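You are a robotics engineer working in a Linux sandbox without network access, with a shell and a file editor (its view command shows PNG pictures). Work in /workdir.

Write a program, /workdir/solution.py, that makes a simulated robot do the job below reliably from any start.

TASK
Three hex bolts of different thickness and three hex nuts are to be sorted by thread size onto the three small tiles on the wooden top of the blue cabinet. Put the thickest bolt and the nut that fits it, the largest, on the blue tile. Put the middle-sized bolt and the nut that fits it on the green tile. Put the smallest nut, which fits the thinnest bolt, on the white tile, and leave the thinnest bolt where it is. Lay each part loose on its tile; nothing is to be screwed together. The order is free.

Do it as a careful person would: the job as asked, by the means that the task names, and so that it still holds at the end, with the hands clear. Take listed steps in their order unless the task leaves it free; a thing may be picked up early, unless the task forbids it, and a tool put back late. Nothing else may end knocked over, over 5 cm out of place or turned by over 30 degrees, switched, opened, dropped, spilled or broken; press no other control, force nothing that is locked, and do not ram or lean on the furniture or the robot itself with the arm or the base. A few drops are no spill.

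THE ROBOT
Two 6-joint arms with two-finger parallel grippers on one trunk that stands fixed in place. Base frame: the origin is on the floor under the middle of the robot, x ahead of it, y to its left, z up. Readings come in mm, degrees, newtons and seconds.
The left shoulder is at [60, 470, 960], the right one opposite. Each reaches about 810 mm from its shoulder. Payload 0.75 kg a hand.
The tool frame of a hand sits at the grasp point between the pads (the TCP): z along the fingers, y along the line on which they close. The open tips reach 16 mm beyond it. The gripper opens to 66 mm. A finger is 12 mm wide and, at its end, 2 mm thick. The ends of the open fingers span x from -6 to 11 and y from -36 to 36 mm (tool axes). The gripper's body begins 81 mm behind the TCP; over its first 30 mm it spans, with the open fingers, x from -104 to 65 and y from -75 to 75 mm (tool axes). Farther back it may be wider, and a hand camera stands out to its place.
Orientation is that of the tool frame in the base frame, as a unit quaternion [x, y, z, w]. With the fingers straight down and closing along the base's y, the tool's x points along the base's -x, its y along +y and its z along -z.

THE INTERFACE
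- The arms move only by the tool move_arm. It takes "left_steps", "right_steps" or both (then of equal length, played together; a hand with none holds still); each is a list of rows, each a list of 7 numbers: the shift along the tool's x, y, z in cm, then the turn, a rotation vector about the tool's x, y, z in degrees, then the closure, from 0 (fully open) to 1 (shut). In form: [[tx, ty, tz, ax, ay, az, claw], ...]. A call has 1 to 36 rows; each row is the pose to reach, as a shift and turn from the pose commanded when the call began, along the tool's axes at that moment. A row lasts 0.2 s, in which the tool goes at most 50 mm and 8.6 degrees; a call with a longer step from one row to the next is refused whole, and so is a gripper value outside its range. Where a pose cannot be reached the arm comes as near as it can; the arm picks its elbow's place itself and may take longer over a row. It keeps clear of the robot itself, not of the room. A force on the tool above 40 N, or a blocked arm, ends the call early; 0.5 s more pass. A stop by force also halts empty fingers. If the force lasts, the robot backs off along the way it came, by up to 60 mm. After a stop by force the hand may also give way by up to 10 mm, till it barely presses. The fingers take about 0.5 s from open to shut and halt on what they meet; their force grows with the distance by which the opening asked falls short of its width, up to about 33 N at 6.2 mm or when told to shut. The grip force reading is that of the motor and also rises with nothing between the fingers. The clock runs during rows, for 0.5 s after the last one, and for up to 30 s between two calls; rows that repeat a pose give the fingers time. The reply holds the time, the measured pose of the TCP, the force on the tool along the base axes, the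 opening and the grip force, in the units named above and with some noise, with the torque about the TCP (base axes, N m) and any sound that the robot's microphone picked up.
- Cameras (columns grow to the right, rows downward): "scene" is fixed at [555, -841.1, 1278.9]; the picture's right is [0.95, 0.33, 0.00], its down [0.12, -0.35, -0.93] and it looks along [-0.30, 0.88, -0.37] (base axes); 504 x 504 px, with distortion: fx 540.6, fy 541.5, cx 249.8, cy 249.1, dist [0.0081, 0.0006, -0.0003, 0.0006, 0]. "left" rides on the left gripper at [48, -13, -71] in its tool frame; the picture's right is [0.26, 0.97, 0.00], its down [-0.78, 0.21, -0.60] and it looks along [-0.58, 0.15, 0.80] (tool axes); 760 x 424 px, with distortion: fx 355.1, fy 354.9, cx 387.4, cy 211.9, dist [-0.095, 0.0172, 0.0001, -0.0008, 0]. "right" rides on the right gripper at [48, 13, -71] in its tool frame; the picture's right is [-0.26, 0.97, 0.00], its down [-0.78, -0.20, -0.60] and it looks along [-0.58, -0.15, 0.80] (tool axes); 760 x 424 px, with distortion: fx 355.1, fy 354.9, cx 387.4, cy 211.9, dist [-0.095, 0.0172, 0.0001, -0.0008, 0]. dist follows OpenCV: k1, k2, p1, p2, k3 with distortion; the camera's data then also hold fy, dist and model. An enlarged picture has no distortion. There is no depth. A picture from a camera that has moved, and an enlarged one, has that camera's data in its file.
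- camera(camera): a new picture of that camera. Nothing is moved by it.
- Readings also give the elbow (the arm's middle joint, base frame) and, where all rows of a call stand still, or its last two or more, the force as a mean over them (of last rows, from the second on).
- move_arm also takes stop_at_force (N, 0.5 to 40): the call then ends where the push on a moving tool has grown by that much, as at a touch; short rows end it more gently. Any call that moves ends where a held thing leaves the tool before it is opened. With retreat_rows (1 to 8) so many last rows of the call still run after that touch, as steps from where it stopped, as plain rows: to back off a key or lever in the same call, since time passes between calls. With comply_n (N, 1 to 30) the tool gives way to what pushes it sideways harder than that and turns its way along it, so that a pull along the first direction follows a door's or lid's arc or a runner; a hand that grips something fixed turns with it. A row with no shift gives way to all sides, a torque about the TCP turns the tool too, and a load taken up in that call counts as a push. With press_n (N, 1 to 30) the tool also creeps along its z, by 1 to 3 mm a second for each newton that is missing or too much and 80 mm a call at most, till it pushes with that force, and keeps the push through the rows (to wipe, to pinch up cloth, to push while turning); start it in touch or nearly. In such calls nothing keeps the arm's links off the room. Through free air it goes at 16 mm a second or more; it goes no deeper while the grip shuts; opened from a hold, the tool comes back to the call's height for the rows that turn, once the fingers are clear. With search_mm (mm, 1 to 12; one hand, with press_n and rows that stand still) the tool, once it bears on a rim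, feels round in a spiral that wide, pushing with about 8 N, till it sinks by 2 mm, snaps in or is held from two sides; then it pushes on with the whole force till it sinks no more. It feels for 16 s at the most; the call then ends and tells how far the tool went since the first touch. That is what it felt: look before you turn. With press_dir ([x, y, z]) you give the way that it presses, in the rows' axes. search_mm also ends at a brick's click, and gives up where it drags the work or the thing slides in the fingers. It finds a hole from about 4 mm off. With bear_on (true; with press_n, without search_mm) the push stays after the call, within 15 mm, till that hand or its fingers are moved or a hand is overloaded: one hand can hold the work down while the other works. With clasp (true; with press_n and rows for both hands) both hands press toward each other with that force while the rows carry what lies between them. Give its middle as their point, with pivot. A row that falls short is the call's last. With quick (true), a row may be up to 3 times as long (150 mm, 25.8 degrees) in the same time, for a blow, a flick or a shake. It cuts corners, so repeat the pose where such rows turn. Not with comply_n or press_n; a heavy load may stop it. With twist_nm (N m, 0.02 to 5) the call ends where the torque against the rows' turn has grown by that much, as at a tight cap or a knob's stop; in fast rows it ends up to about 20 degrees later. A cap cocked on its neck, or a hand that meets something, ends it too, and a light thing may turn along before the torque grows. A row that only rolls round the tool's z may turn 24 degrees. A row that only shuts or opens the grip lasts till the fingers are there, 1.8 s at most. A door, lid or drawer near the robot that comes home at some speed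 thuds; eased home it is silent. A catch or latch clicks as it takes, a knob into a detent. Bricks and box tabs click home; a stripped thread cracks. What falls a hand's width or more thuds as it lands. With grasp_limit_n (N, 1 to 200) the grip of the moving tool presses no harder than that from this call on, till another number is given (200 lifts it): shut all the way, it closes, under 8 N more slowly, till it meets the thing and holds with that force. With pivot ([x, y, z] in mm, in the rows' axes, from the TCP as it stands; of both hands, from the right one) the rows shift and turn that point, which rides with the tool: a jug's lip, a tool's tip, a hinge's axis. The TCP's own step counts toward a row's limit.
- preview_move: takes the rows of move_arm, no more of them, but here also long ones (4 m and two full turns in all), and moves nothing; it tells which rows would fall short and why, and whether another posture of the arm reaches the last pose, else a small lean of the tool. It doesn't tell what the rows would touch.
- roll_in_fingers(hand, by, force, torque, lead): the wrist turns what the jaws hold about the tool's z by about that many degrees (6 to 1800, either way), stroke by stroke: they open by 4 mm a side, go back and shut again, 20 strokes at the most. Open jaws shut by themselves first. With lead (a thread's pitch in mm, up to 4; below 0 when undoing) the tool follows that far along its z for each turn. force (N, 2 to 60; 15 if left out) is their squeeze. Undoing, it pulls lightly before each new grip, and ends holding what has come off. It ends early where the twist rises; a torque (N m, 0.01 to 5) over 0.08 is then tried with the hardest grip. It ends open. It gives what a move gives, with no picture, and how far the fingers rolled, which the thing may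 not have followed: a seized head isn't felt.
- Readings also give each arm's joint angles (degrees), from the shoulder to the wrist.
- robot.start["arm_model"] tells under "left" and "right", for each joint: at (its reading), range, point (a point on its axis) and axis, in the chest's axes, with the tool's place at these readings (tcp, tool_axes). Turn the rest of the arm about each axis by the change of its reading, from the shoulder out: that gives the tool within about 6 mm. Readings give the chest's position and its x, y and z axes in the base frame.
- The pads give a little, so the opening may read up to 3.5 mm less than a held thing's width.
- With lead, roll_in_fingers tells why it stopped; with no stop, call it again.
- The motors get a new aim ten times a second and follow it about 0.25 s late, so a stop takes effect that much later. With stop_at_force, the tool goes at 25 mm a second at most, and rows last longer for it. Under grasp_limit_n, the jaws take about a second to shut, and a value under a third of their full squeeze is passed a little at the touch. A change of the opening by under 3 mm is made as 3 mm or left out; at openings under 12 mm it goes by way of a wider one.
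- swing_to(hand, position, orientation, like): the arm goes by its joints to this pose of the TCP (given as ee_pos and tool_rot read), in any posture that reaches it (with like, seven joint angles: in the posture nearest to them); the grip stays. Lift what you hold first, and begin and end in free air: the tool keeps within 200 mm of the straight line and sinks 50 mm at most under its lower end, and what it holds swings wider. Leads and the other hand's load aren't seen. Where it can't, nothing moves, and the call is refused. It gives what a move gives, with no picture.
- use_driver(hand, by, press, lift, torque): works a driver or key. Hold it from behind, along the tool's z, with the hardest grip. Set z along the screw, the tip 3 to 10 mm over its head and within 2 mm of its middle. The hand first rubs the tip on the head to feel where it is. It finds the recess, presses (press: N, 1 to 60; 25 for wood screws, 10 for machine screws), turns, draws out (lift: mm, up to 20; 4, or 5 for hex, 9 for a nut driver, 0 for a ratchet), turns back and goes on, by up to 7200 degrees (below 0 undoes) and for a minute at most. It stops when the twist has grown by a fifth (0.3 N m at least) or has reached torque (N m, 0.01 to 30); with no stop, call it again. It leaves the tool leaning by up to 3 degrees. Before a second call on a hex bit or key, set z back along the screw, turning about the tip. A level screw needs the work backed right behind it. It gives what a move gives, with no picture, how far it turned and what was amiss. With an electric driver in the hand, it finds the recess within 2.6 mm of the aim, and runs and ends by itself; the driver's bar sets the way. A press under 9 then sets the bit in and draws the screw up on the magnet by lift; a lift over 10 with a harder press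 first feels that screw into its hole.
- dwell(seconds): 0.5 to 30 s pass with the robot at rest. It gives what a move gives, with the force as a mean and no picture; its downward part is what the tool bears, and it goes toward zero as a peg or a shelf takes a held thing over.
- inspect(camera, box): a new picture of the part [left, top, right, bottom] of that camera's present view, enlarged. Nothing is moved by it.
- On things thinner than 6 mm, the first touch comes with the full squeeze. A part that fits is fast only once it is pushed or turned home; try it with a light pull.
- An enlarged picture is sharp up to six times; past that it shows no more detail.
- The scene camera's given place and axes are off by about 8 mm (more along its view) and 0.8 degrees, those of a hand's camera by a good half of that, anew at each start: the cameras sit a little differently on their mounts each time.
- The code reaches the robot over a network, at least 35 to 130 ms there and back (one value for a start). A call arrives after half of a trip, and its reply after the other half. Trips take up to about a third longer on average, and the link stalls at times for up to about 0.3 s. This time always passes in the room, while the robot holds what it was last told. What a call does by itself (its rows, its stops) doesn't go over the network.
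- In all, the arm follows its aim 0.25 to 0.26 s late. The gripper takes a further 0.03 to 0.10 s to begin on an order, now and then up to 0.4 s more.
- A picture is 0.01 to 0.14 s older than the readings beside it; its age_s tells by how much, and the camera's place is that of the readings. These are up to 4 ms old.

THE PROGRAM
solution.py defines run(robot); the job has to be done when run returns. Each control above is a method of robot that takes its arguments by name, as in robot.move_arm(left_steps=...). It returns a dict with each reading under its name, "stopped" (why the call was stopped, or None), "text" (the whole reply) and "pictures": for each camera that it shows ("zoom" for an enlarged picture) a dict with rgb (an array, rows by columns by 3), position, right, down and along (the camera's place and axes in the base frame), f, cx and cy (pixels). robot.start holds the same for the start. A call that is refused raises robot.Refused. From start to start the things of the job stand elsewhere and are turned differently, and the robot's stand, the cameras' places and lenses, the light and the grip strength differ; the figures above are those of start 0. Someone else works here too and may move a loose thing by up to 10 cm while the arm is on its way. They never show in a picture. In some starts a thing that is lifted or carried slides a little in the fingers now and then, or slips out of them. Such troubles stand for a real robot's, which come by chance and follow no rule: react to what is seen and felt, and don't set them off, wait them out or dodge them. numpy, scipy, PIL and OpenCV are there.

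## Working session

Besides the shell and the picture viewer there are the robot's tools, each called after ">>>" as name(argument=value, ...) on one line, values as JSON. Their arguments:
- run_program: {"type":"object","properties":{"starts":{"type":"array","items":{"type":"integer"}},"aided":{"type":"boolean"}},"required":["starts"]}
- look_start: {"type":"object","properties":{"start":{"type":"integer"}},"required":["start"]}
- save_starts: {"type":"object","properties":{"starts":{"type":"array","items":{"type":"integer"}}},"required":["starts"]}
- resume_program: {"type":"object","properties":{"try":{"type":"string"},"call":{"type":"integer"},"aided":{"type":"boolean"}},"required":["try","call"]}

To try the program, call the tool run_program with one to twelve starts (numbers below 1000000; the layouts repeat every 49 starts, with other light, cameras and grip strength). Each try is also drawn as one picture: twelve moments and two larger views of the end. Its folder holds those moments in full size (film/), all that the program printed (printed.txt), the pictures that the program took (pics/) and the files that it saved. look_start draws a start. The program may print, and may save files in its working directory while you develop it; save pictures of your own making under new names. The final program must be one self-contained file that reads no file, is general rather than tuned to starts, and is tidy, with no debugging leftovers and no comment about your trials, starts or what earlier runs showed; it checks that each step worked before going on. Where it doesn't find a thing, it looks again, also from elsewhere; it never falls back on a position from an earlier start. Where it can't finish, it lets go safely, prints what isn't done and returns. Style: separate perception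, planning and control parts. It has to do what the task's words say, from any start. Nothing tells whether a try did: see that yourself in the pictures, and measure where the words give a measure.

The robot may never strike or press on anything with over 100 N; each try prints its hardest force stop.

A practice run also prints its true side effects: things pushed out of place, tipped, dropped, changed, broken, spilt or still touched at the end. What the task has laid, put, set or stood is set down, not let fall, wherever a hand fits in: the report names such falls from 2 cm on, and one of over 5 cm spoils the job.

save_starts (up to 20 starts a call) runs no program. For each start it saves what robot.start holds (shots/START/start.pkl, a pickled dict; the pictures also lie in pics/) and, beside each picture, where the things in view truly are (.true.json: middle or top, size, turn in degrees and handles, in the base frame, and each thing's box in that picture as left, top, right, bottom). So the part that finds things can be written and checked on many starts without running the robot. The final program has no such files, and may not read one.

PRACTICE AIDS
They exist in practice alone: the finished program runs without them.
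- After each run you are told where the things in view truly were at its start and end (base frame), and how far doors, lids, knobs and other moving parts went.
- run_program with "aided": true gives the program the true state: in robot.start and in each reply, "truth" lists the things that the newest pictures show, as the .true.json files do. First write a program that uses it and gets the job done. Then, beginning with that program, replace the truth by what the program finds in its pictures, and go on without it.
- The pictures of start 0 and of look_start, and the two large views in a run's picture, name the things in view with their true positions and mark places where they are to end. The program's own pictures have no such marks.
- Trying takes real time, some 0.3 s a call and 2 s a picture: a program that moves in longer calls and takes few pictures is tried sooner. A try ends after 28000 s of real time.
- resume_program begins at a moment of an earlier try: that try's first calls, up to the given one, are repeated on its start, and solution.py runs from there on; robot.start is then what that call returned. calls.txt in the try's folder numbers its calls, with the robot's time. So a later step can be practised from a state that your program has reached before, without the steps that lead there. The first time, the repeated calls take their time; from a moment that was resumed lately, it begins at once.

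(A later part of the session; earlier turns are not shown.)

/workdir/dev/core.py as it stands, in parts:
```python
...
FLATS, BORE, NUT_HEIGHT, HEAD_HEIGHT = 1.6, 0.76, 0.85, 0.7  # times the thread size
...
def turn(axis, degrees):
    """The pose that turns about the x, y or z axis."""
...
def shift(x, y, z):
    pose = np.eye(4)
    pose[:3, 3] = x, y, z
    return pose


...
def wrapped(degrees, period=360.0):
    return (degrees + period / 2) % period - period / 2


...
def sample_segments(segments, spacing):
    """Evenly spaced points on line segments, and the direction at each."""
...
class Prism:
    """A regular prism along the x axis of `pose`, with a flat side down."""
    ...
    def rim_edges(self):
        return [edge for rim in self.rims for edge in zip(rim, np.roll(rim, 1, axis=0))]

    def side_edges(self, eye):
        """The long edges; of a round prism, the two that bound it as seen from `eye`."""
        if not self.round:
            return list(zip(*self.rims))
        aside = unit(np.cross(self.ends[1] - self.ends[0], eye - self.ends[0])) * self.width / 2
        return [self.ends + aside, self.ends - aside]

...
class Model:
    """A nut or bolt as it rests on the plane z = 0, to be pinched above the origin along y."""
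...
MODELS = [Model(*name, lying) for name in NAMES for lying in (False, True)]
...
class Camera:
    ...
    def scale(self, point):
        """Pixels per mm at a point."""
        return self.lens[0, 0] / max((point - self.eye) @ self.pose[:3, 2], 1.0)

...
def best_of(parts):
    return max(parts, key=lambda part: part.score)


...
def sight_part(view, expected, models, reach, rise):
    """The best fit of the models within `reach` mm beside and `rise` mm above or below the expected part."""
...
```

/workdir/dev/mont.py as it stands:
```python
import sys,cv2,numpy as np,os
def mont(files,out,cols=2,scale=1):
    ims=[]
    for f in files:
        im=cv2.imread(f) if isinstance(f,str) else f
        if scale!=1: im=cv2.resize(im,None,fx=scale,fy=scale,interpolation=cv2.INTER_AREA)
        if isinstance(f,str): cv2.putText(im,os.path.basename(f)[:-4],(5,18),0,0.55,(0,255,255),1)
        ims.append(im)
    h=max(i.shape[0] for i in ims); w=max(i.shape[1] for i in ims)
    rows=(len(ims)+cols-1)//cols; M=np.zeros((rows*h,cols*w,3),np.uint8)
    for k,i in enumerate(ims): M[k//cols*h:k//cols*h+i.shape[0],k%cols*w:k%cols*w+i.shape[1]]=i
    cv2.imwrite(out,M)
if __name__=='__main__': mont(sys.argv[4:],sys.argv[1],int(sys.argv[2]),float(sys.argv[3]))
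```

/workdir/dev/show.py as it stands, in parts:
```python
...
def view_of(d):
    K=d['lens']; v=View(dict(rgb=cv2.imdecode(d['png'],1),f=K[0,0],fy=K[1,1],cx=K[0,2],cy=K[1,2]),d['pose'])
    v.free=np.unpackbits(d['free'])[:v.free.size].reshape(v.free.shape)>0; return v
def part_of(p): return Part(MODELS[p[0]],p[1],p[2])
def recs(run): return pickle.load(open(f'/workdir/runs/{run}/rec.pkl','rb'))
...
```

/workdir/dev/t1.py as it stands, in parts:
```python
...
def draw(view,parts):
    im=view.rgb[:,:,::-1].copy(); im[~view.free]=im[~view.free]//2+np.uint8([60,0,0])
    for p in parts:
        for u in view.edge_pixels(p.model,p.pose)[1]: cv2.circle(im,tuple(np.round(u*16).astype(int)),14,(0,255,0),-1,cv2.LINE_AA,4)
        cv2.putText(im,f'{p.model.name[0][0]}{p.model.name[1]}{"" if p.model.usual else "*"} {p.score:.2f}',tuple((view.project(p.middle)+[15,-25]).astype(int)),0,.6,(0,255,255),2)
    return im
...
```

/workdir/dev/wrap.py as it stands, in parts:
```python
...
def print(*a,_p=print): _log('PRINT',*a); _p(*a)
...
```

View /workdir/dev/v/m.png

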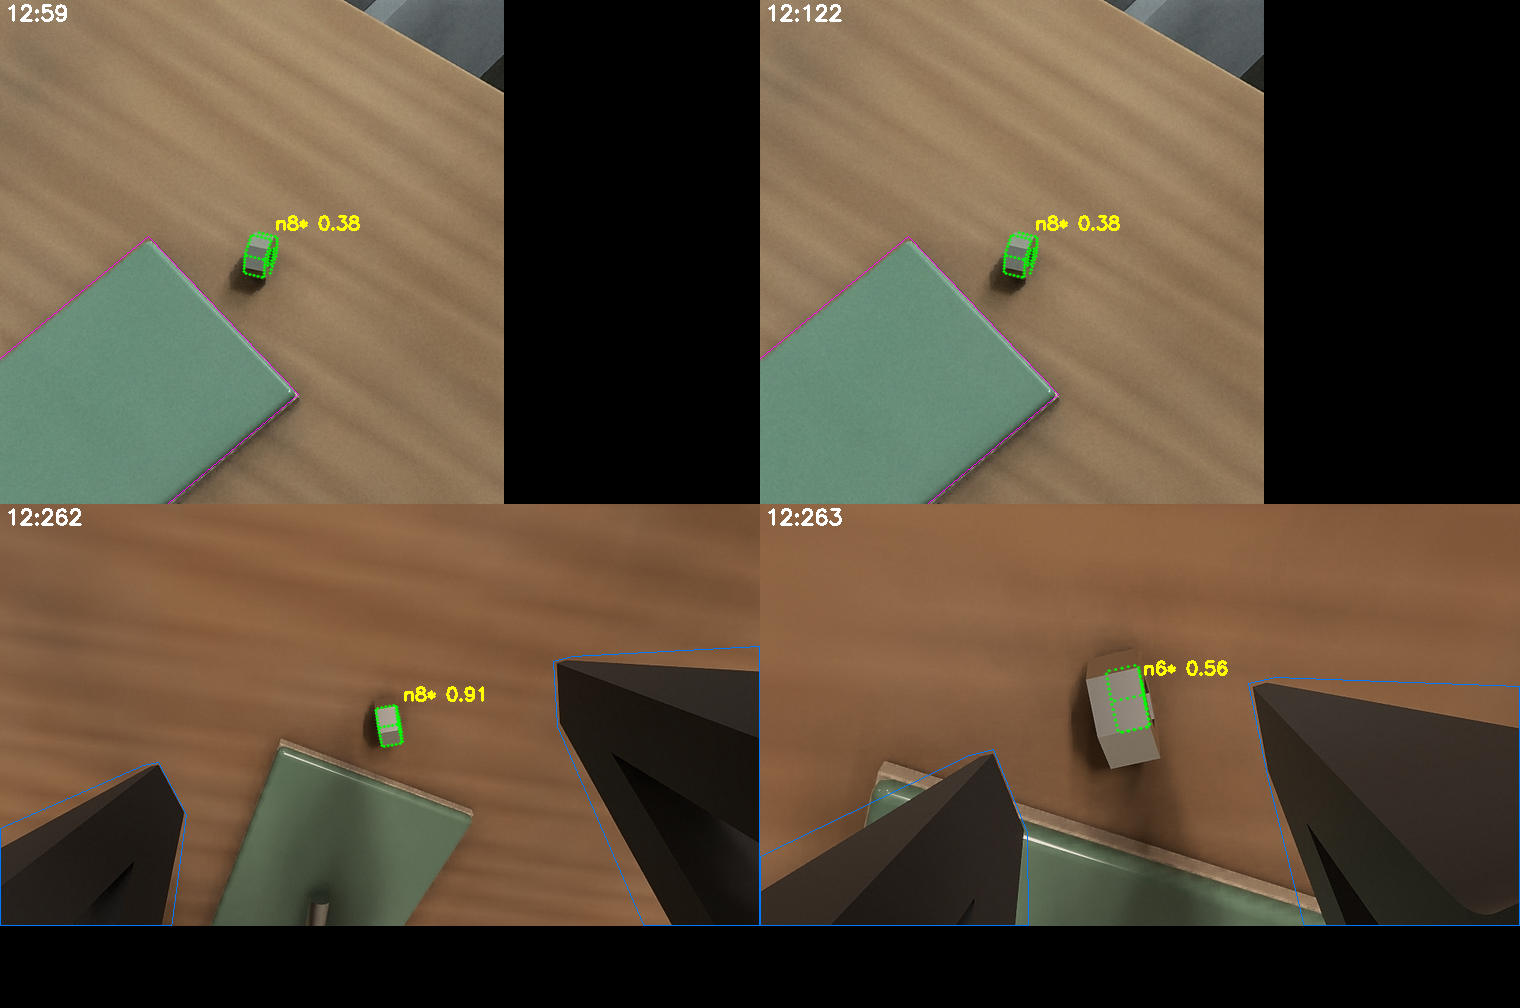

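```bash
cd /workdir/dev; cat t1.py | head -30; cat > s1.py <<'E'
from show import *
R=recs(sys.argv[1]); ims=[]
for i in map(int,sys.argv[2:]):
    r=R[i]; v=view_of(r['view']); e=part_of(r['exp'])
    print(i,'dist',np.linalg.norm(v.eye-e.middle),'scale',v.scale(e.middle),r['reach'],r['rise'])
    for m in r['models']:
      for rise in (r['rise'],25):
        s=sight_part(v,e,[MODELS[m]],r['reach'],rise)
        print(MODELS[m].name,rise,round(s.score,2),s.place-e.place,wrapped(s.heading-e.heading),np.degrees(s.pose[:2,2]))
        ims.append(draw(v,[s]))
mont(ims,'v/m.png',2,1)
E
python3 s1.py 009_start12 263
```

```text
import pickle,time,sys
from core import *
from mont import mont
np.set_printoptions(suppress=True,precision=1,linewidth=200,floatmode='fixed',sign=' ')
def draw(view,parts):
    im=view.rgb[:,:,::-1].copy(); im[~view.free]=im[~view.free]//2+np.uint8([60,0,0])
    for p in parts:
        for u in view.edge_pixels(p.model,p.pose)[1]: cv2.circle(im,tuple(np.round(u*16).astype(int)),14,(0,255,0),-1,cv2.LINE_AA,4)
        cv2.putText(im,f'{p.model.name[0][0]}{p.model.name[1]}{"" if p.model.usual else "*"} {p.score:.2f}',tuple((view.project(p.middle)+[15,-25]).astype(int)),0,.6,(0,255,255),2)
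    return im
if __name__=='__main__':
  ims=[];out=[]
  for f in ['003_start2','003_start6']:
    L=pickle.load(open(f'../runs/{f}/log.pkl','rb')); T=[t for t in L[0][2]['truth'] if 'hex' in t['name']]
    for n,a,r in L:
        if 'left_ee_pos' in r: o=r
        if n!='inspect': continue
        s=a['camera']; bl=[]
        if s!='scene':
            tip=shift(*o[s+'_ee_pos']); tip[:3,:3]=Rotation.from_quat(o[s+'_tool_rot']).as_matrix(); tip=tip@shift(0,0,16)
            bl=[carry(tip,h) for h in FingerTips(o[s+'_width']).hulls]
        v=View(r['pictures']['zoom'],None,bl)
        t=min(T,key=lambda t:np.linalg.norm(v.project(t['centre'])-v.size/2)); c=np.array(t['centre']); z=t['foot_top_z'][0]
        t0=time.time(); S=EdgeSearch(v,c,45)
        fits=[fit_part(S,m,np.r_[c[:2],z+m.middle[2]],range(0,m.symmetry,6),16,6,3 if s!='scene' else .7) for m in MODELS]
        fits.sort(key=lambda p:-p.score); b=fits[0]
        print(s,t['name'][5:],[(p.model.name[0][0]+str(p.model.name[1])+'*'*(not p.model.usual),round(float(p.score),2)) for p in fits[:3]],b.middle-c,np.degrees(b.pose[:2,2]),round(wrapped(heading(b.pose[:,0])-t['yaw'],b.model.symmetry)),round(time.time()-t0,1))
        ims.append(draw(v,[b])); out.append((s,r['pictures']['zoom'],bl,b.model.name,b.pose))
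  mont(ims[6:14]+ims[22:26],'v/m.png',3,.85); pickle.dump(out,open('fits.pkl','wb'))
263 dist 129.40231435574103 scale 6.82213750436873 14 10
('nut', 6) 10 0.56 [  2.3  -2.4 -11.9] -4.541744129316157 [ 3.5  4.9]
('nut', 6) 25 0.59 [  2.3  -2.4 -11.8] -4.534050894302254 [ 3.5  5.0]
('nut', 8) 10 0.56 [-1.2 -3.0  2.0] -2.527849688937721 [ 2.5  3.3]
('nut', 8) 25 0.56 [-1.2 -3.0  2.0] -2.527849688937721 [ 2.5  3.3]
('nut', 10) 10 0.44 [ 2.3 -2.8 -9.8] -1.2996654091591324 [ 0.3  0.4]
('nut', 10) 25 0.63 [  6.3  -2.5 -17.7] -1.1303321666941315 [ 2.5  2.4]
```

View /workdir/dev/v/m.png

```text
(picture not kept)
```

```bash
cd /workdir/dev; grep -h -E "n(6|8|10)\*" ../runs/009_start15/trace.txt | grep -E 'sight|CHART|TRUTH' | cut -c1-200; grep -E "zoom" ../runs/009_start15/trace.txt | grep -E "\[\[\('n(6|8|10)\*" | cut -c1-150 | head -20
cat > s2.py <<'E'
from show import *
import copy
def rolled(size,a):
    m=Model('nut',size,True); flats,h=FLATS*size,NUT_HEIGHT*size
    rest=shift(0,-h/2,flats/2)@turn('z',90)@turn('x',a)
    m.prisms=[Prism(6,flats,0,h,rest)]; bore=Prism(6,BORE*size,0,h,rest).rim_edges()
    m.edges=sample_segments(m.prisms[0].rim_edges()+bore+m.prisms[0].side_edges(None),flats/10); return m
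ims=[]
for a in sys.argv[1:]:
    if 'start' in a: R=recs(a); continue
    r=R[int(a)]; v=view_of(r['view']); e=part_of(r.get('exp') or [p for p in r['res'] if MODELS[p[0]].name==('nut',8)][0])
    ss=[sight_part(v,e,[rolled(8,k)],12,10) for k in range(0,60,6)]
    b=best_of(ss); print(a,[round(float(s.score),2) for s in ss],b.place-e.place,round(b.heading)); ims.append(draw(v,[b]))
mont(ims,'v/m.png',2,1)
E
python3 s2.py 009_start12 59 122 262 263
```

```text
117  234.2 CHART b6:0.64[539 -72 906] b8:0.77[ 412 -122  898] b10:0.78[316  77 898] n6:0.82[345 -70 898] n8*:0.46[ 486 -269  898] n10:0.88[337 -35 898] missing []
165  345.7 CHART b6:0.64[539 -72 906] b8:0.77[ 412 -122  898] b10:0.78[316  77 898] n6:0.79[455 -57 906] n8*:0.47[ 486 -269  898] n10:0.88[337 -35 898] missing []
211  459.1 CHART b6:0.64[539 -72 906] b8:0.78[ 412 -122  898] b10:0.85[453 118 898] n6:0.79[455 -57 906] n8*:0.47[ 486 -269  898] n10:0.88[337 -35 898] missing []
267  578.2 CHART b6:0.64[539 -72 906] b8:0.78[ 412 -122  898] b10:0.83[453 118 898] n6:0.79[455 -57 906] n8*:0.47[ 486 -269  898] n10:1.00[497 134 906] missing []
328  702.0 CHART b6:0.64[539 -72 906] b8:0.74[ 568 -241  906] b10:0.83[453 118 898] n6:0.79[455 -57 906] n8*:0.45[ 486 -269  898] n10:1.00[497 134 906] missing []
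330  778.6 sight 197 n8* -> n8* 0.83 d [  0.7  16.5 -10.5] yaw -6 tilt [-1.8  0.2]
332  781.1 sight 198 n8* -> n8* 0.58 d [-1.2 -1.0  3.2] yaw 5 tilt [-1.4  2.8]
334  783.2 sight 199 n8* -> n8* 0.52 d [-0.5 -1.8  1.3] yaw -1 tilt [-0.7  2.1]
338  787.1 sight 200 n8* -> n8* 0.44 d [ 0.9 -4.3  4.8] yaw -1 tilt [ 0.3 -0.6]
345  794.5 sight 201 n8* -> n8* 0.47 d [ 0.6 -0.6  2.1] yaw 0 tilt [-0.4  0.2]
100  234.2   zoom 60 [ 486.0 -268.0  902.0] [[('n8*', 0.46), ('b10', 0.44)], [('b10', 0.44), ('b8', 0.42)]]
148  345.7   zoom 89 [ 486.0 -268.0  902.0] [[('n8*', 0.47), ('b10', 0.45)], [('b10', 0.45), ('b8', 0.41)]]
194  459.1   zoom 118 [ 486.0 -268.0  902.0] [[('n8*', 0.47), ('b10', 0.44)], [('b10', 0.44), ('b8', 0.4)]]
250  578.2   zoom 148 [ 486.0 -268.0  902.0] [[('n8*', 0.47), ('b10', 0.43)], [('b10', 0.44), ('b8', 0.41)]]
59 [0.53, 0.54, 0.57, 0.57, 0.68, 0.68, 0.66, 0.57, 0.56, 0.57] [ 0.2  0.5  1.3] 19
122 [0.53, 0.54, 0.6, 0.58, 0.68, 0.67, 0.67, 0.56, 0.53, 0.58] [ 0.2  0.5  1.4] 19
262 [0.84, 0.82, 0.84, 0.83, 0.91, 0.91, 0.88, 0.84, 0.8, 0.82] [-2.5  2.1  2.8] 20
263 [0.58, 0.59, 0.62, 0.59, 0.66, 0.66, 0.6, 0.54, 0.54, 0.49] [-6.4 -3.5  9.8] 19
```

View /workdir/dev/v/m.png

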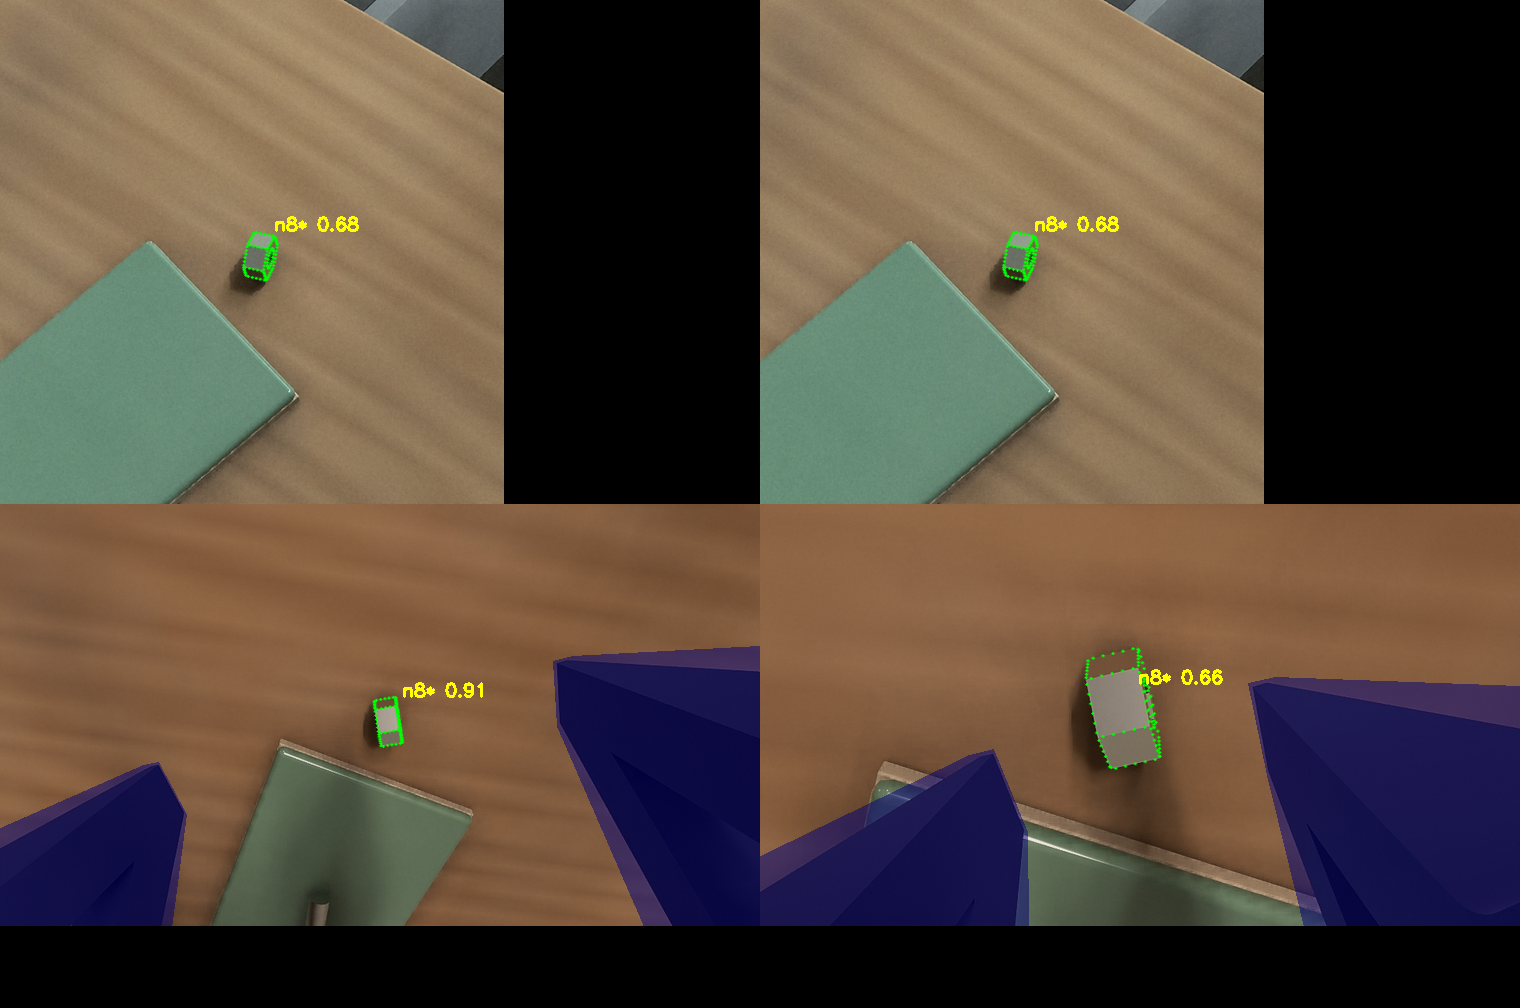

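```bash
cd /workdir/dev; grep -E "zoom" ../runs/009_start15/trace.txt | grep -E "\('n8\*" | tail -5 | cut -c1-150; python3 s2.py 009_start15 60 197 198 199 200 201
```

```text
100  234.2   zoom 60 [ 486.0 -268.0  902.0] [[('n8*', 0.46), ('b10', 0.44)], [('b10', 0.44), ('b8', 0.42)]]
148  345.7   zoom 89 [ 486.0 -268.0  902.0] [[('n8*', 0.47), ('b10', 0.45)], [('b10', 0.45), ('b8', 0.41)]]
194  459.1   zoom 118 [ 486.0 -268.0  902.0] [[('n8*', 0.47), ('b10', 0.44)], [('b10', 0.44), ('b8', 0.4)]]
250  578.2   zoom 148 [ 486.0 -268.0  902.0] [[('n8*', 0.47), ('b10', 0.43)], [('b10', 0.44), ('b8', 0.41)]]
313  702.0   zoom 181 [ 486.0 -268.0  902.0] [[('b10', 0.46), ('n8*', 0.45)]]
60 [0.7, 0.59, 0.6, 0.56, 0.61, 0.65, 0.64, 0.55, 0.58, 0.71] [-2.8  5.8 -0.1] 102
197 [0.81, 0.77, 0.74, 0.83, 0.88, 0.87, 0.86, 0.76, 0.75, 0.76] [ 0.8 14.0 -0.8] 105
198 [0.58, 0.5, 0.58, 0.67, 0.79, 0.79, 0.77, 0.63, 0.47, 0.53] [-0.7 -6.3 11.3] 107
199 [0.52, 0.56, 0.54, 0.65, 0.76, 0.76, 0.76, 0.61, 0.54, 0.53] [ 0.0 -5.6  7.4] 107
200 [0.37, 0.42, 0.46, 0.51, 0.71, 0.72, 0.61, 0.43, 0.36, 0.44] [ 0.7 -4.3  6.1] 107
201 [0.47, 0.49, 0.43, 0.61, 0.73, 0.74, 0.74, 0.39, 0.43, 0.43] [ 0.3  0.3  1.7] 106
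```

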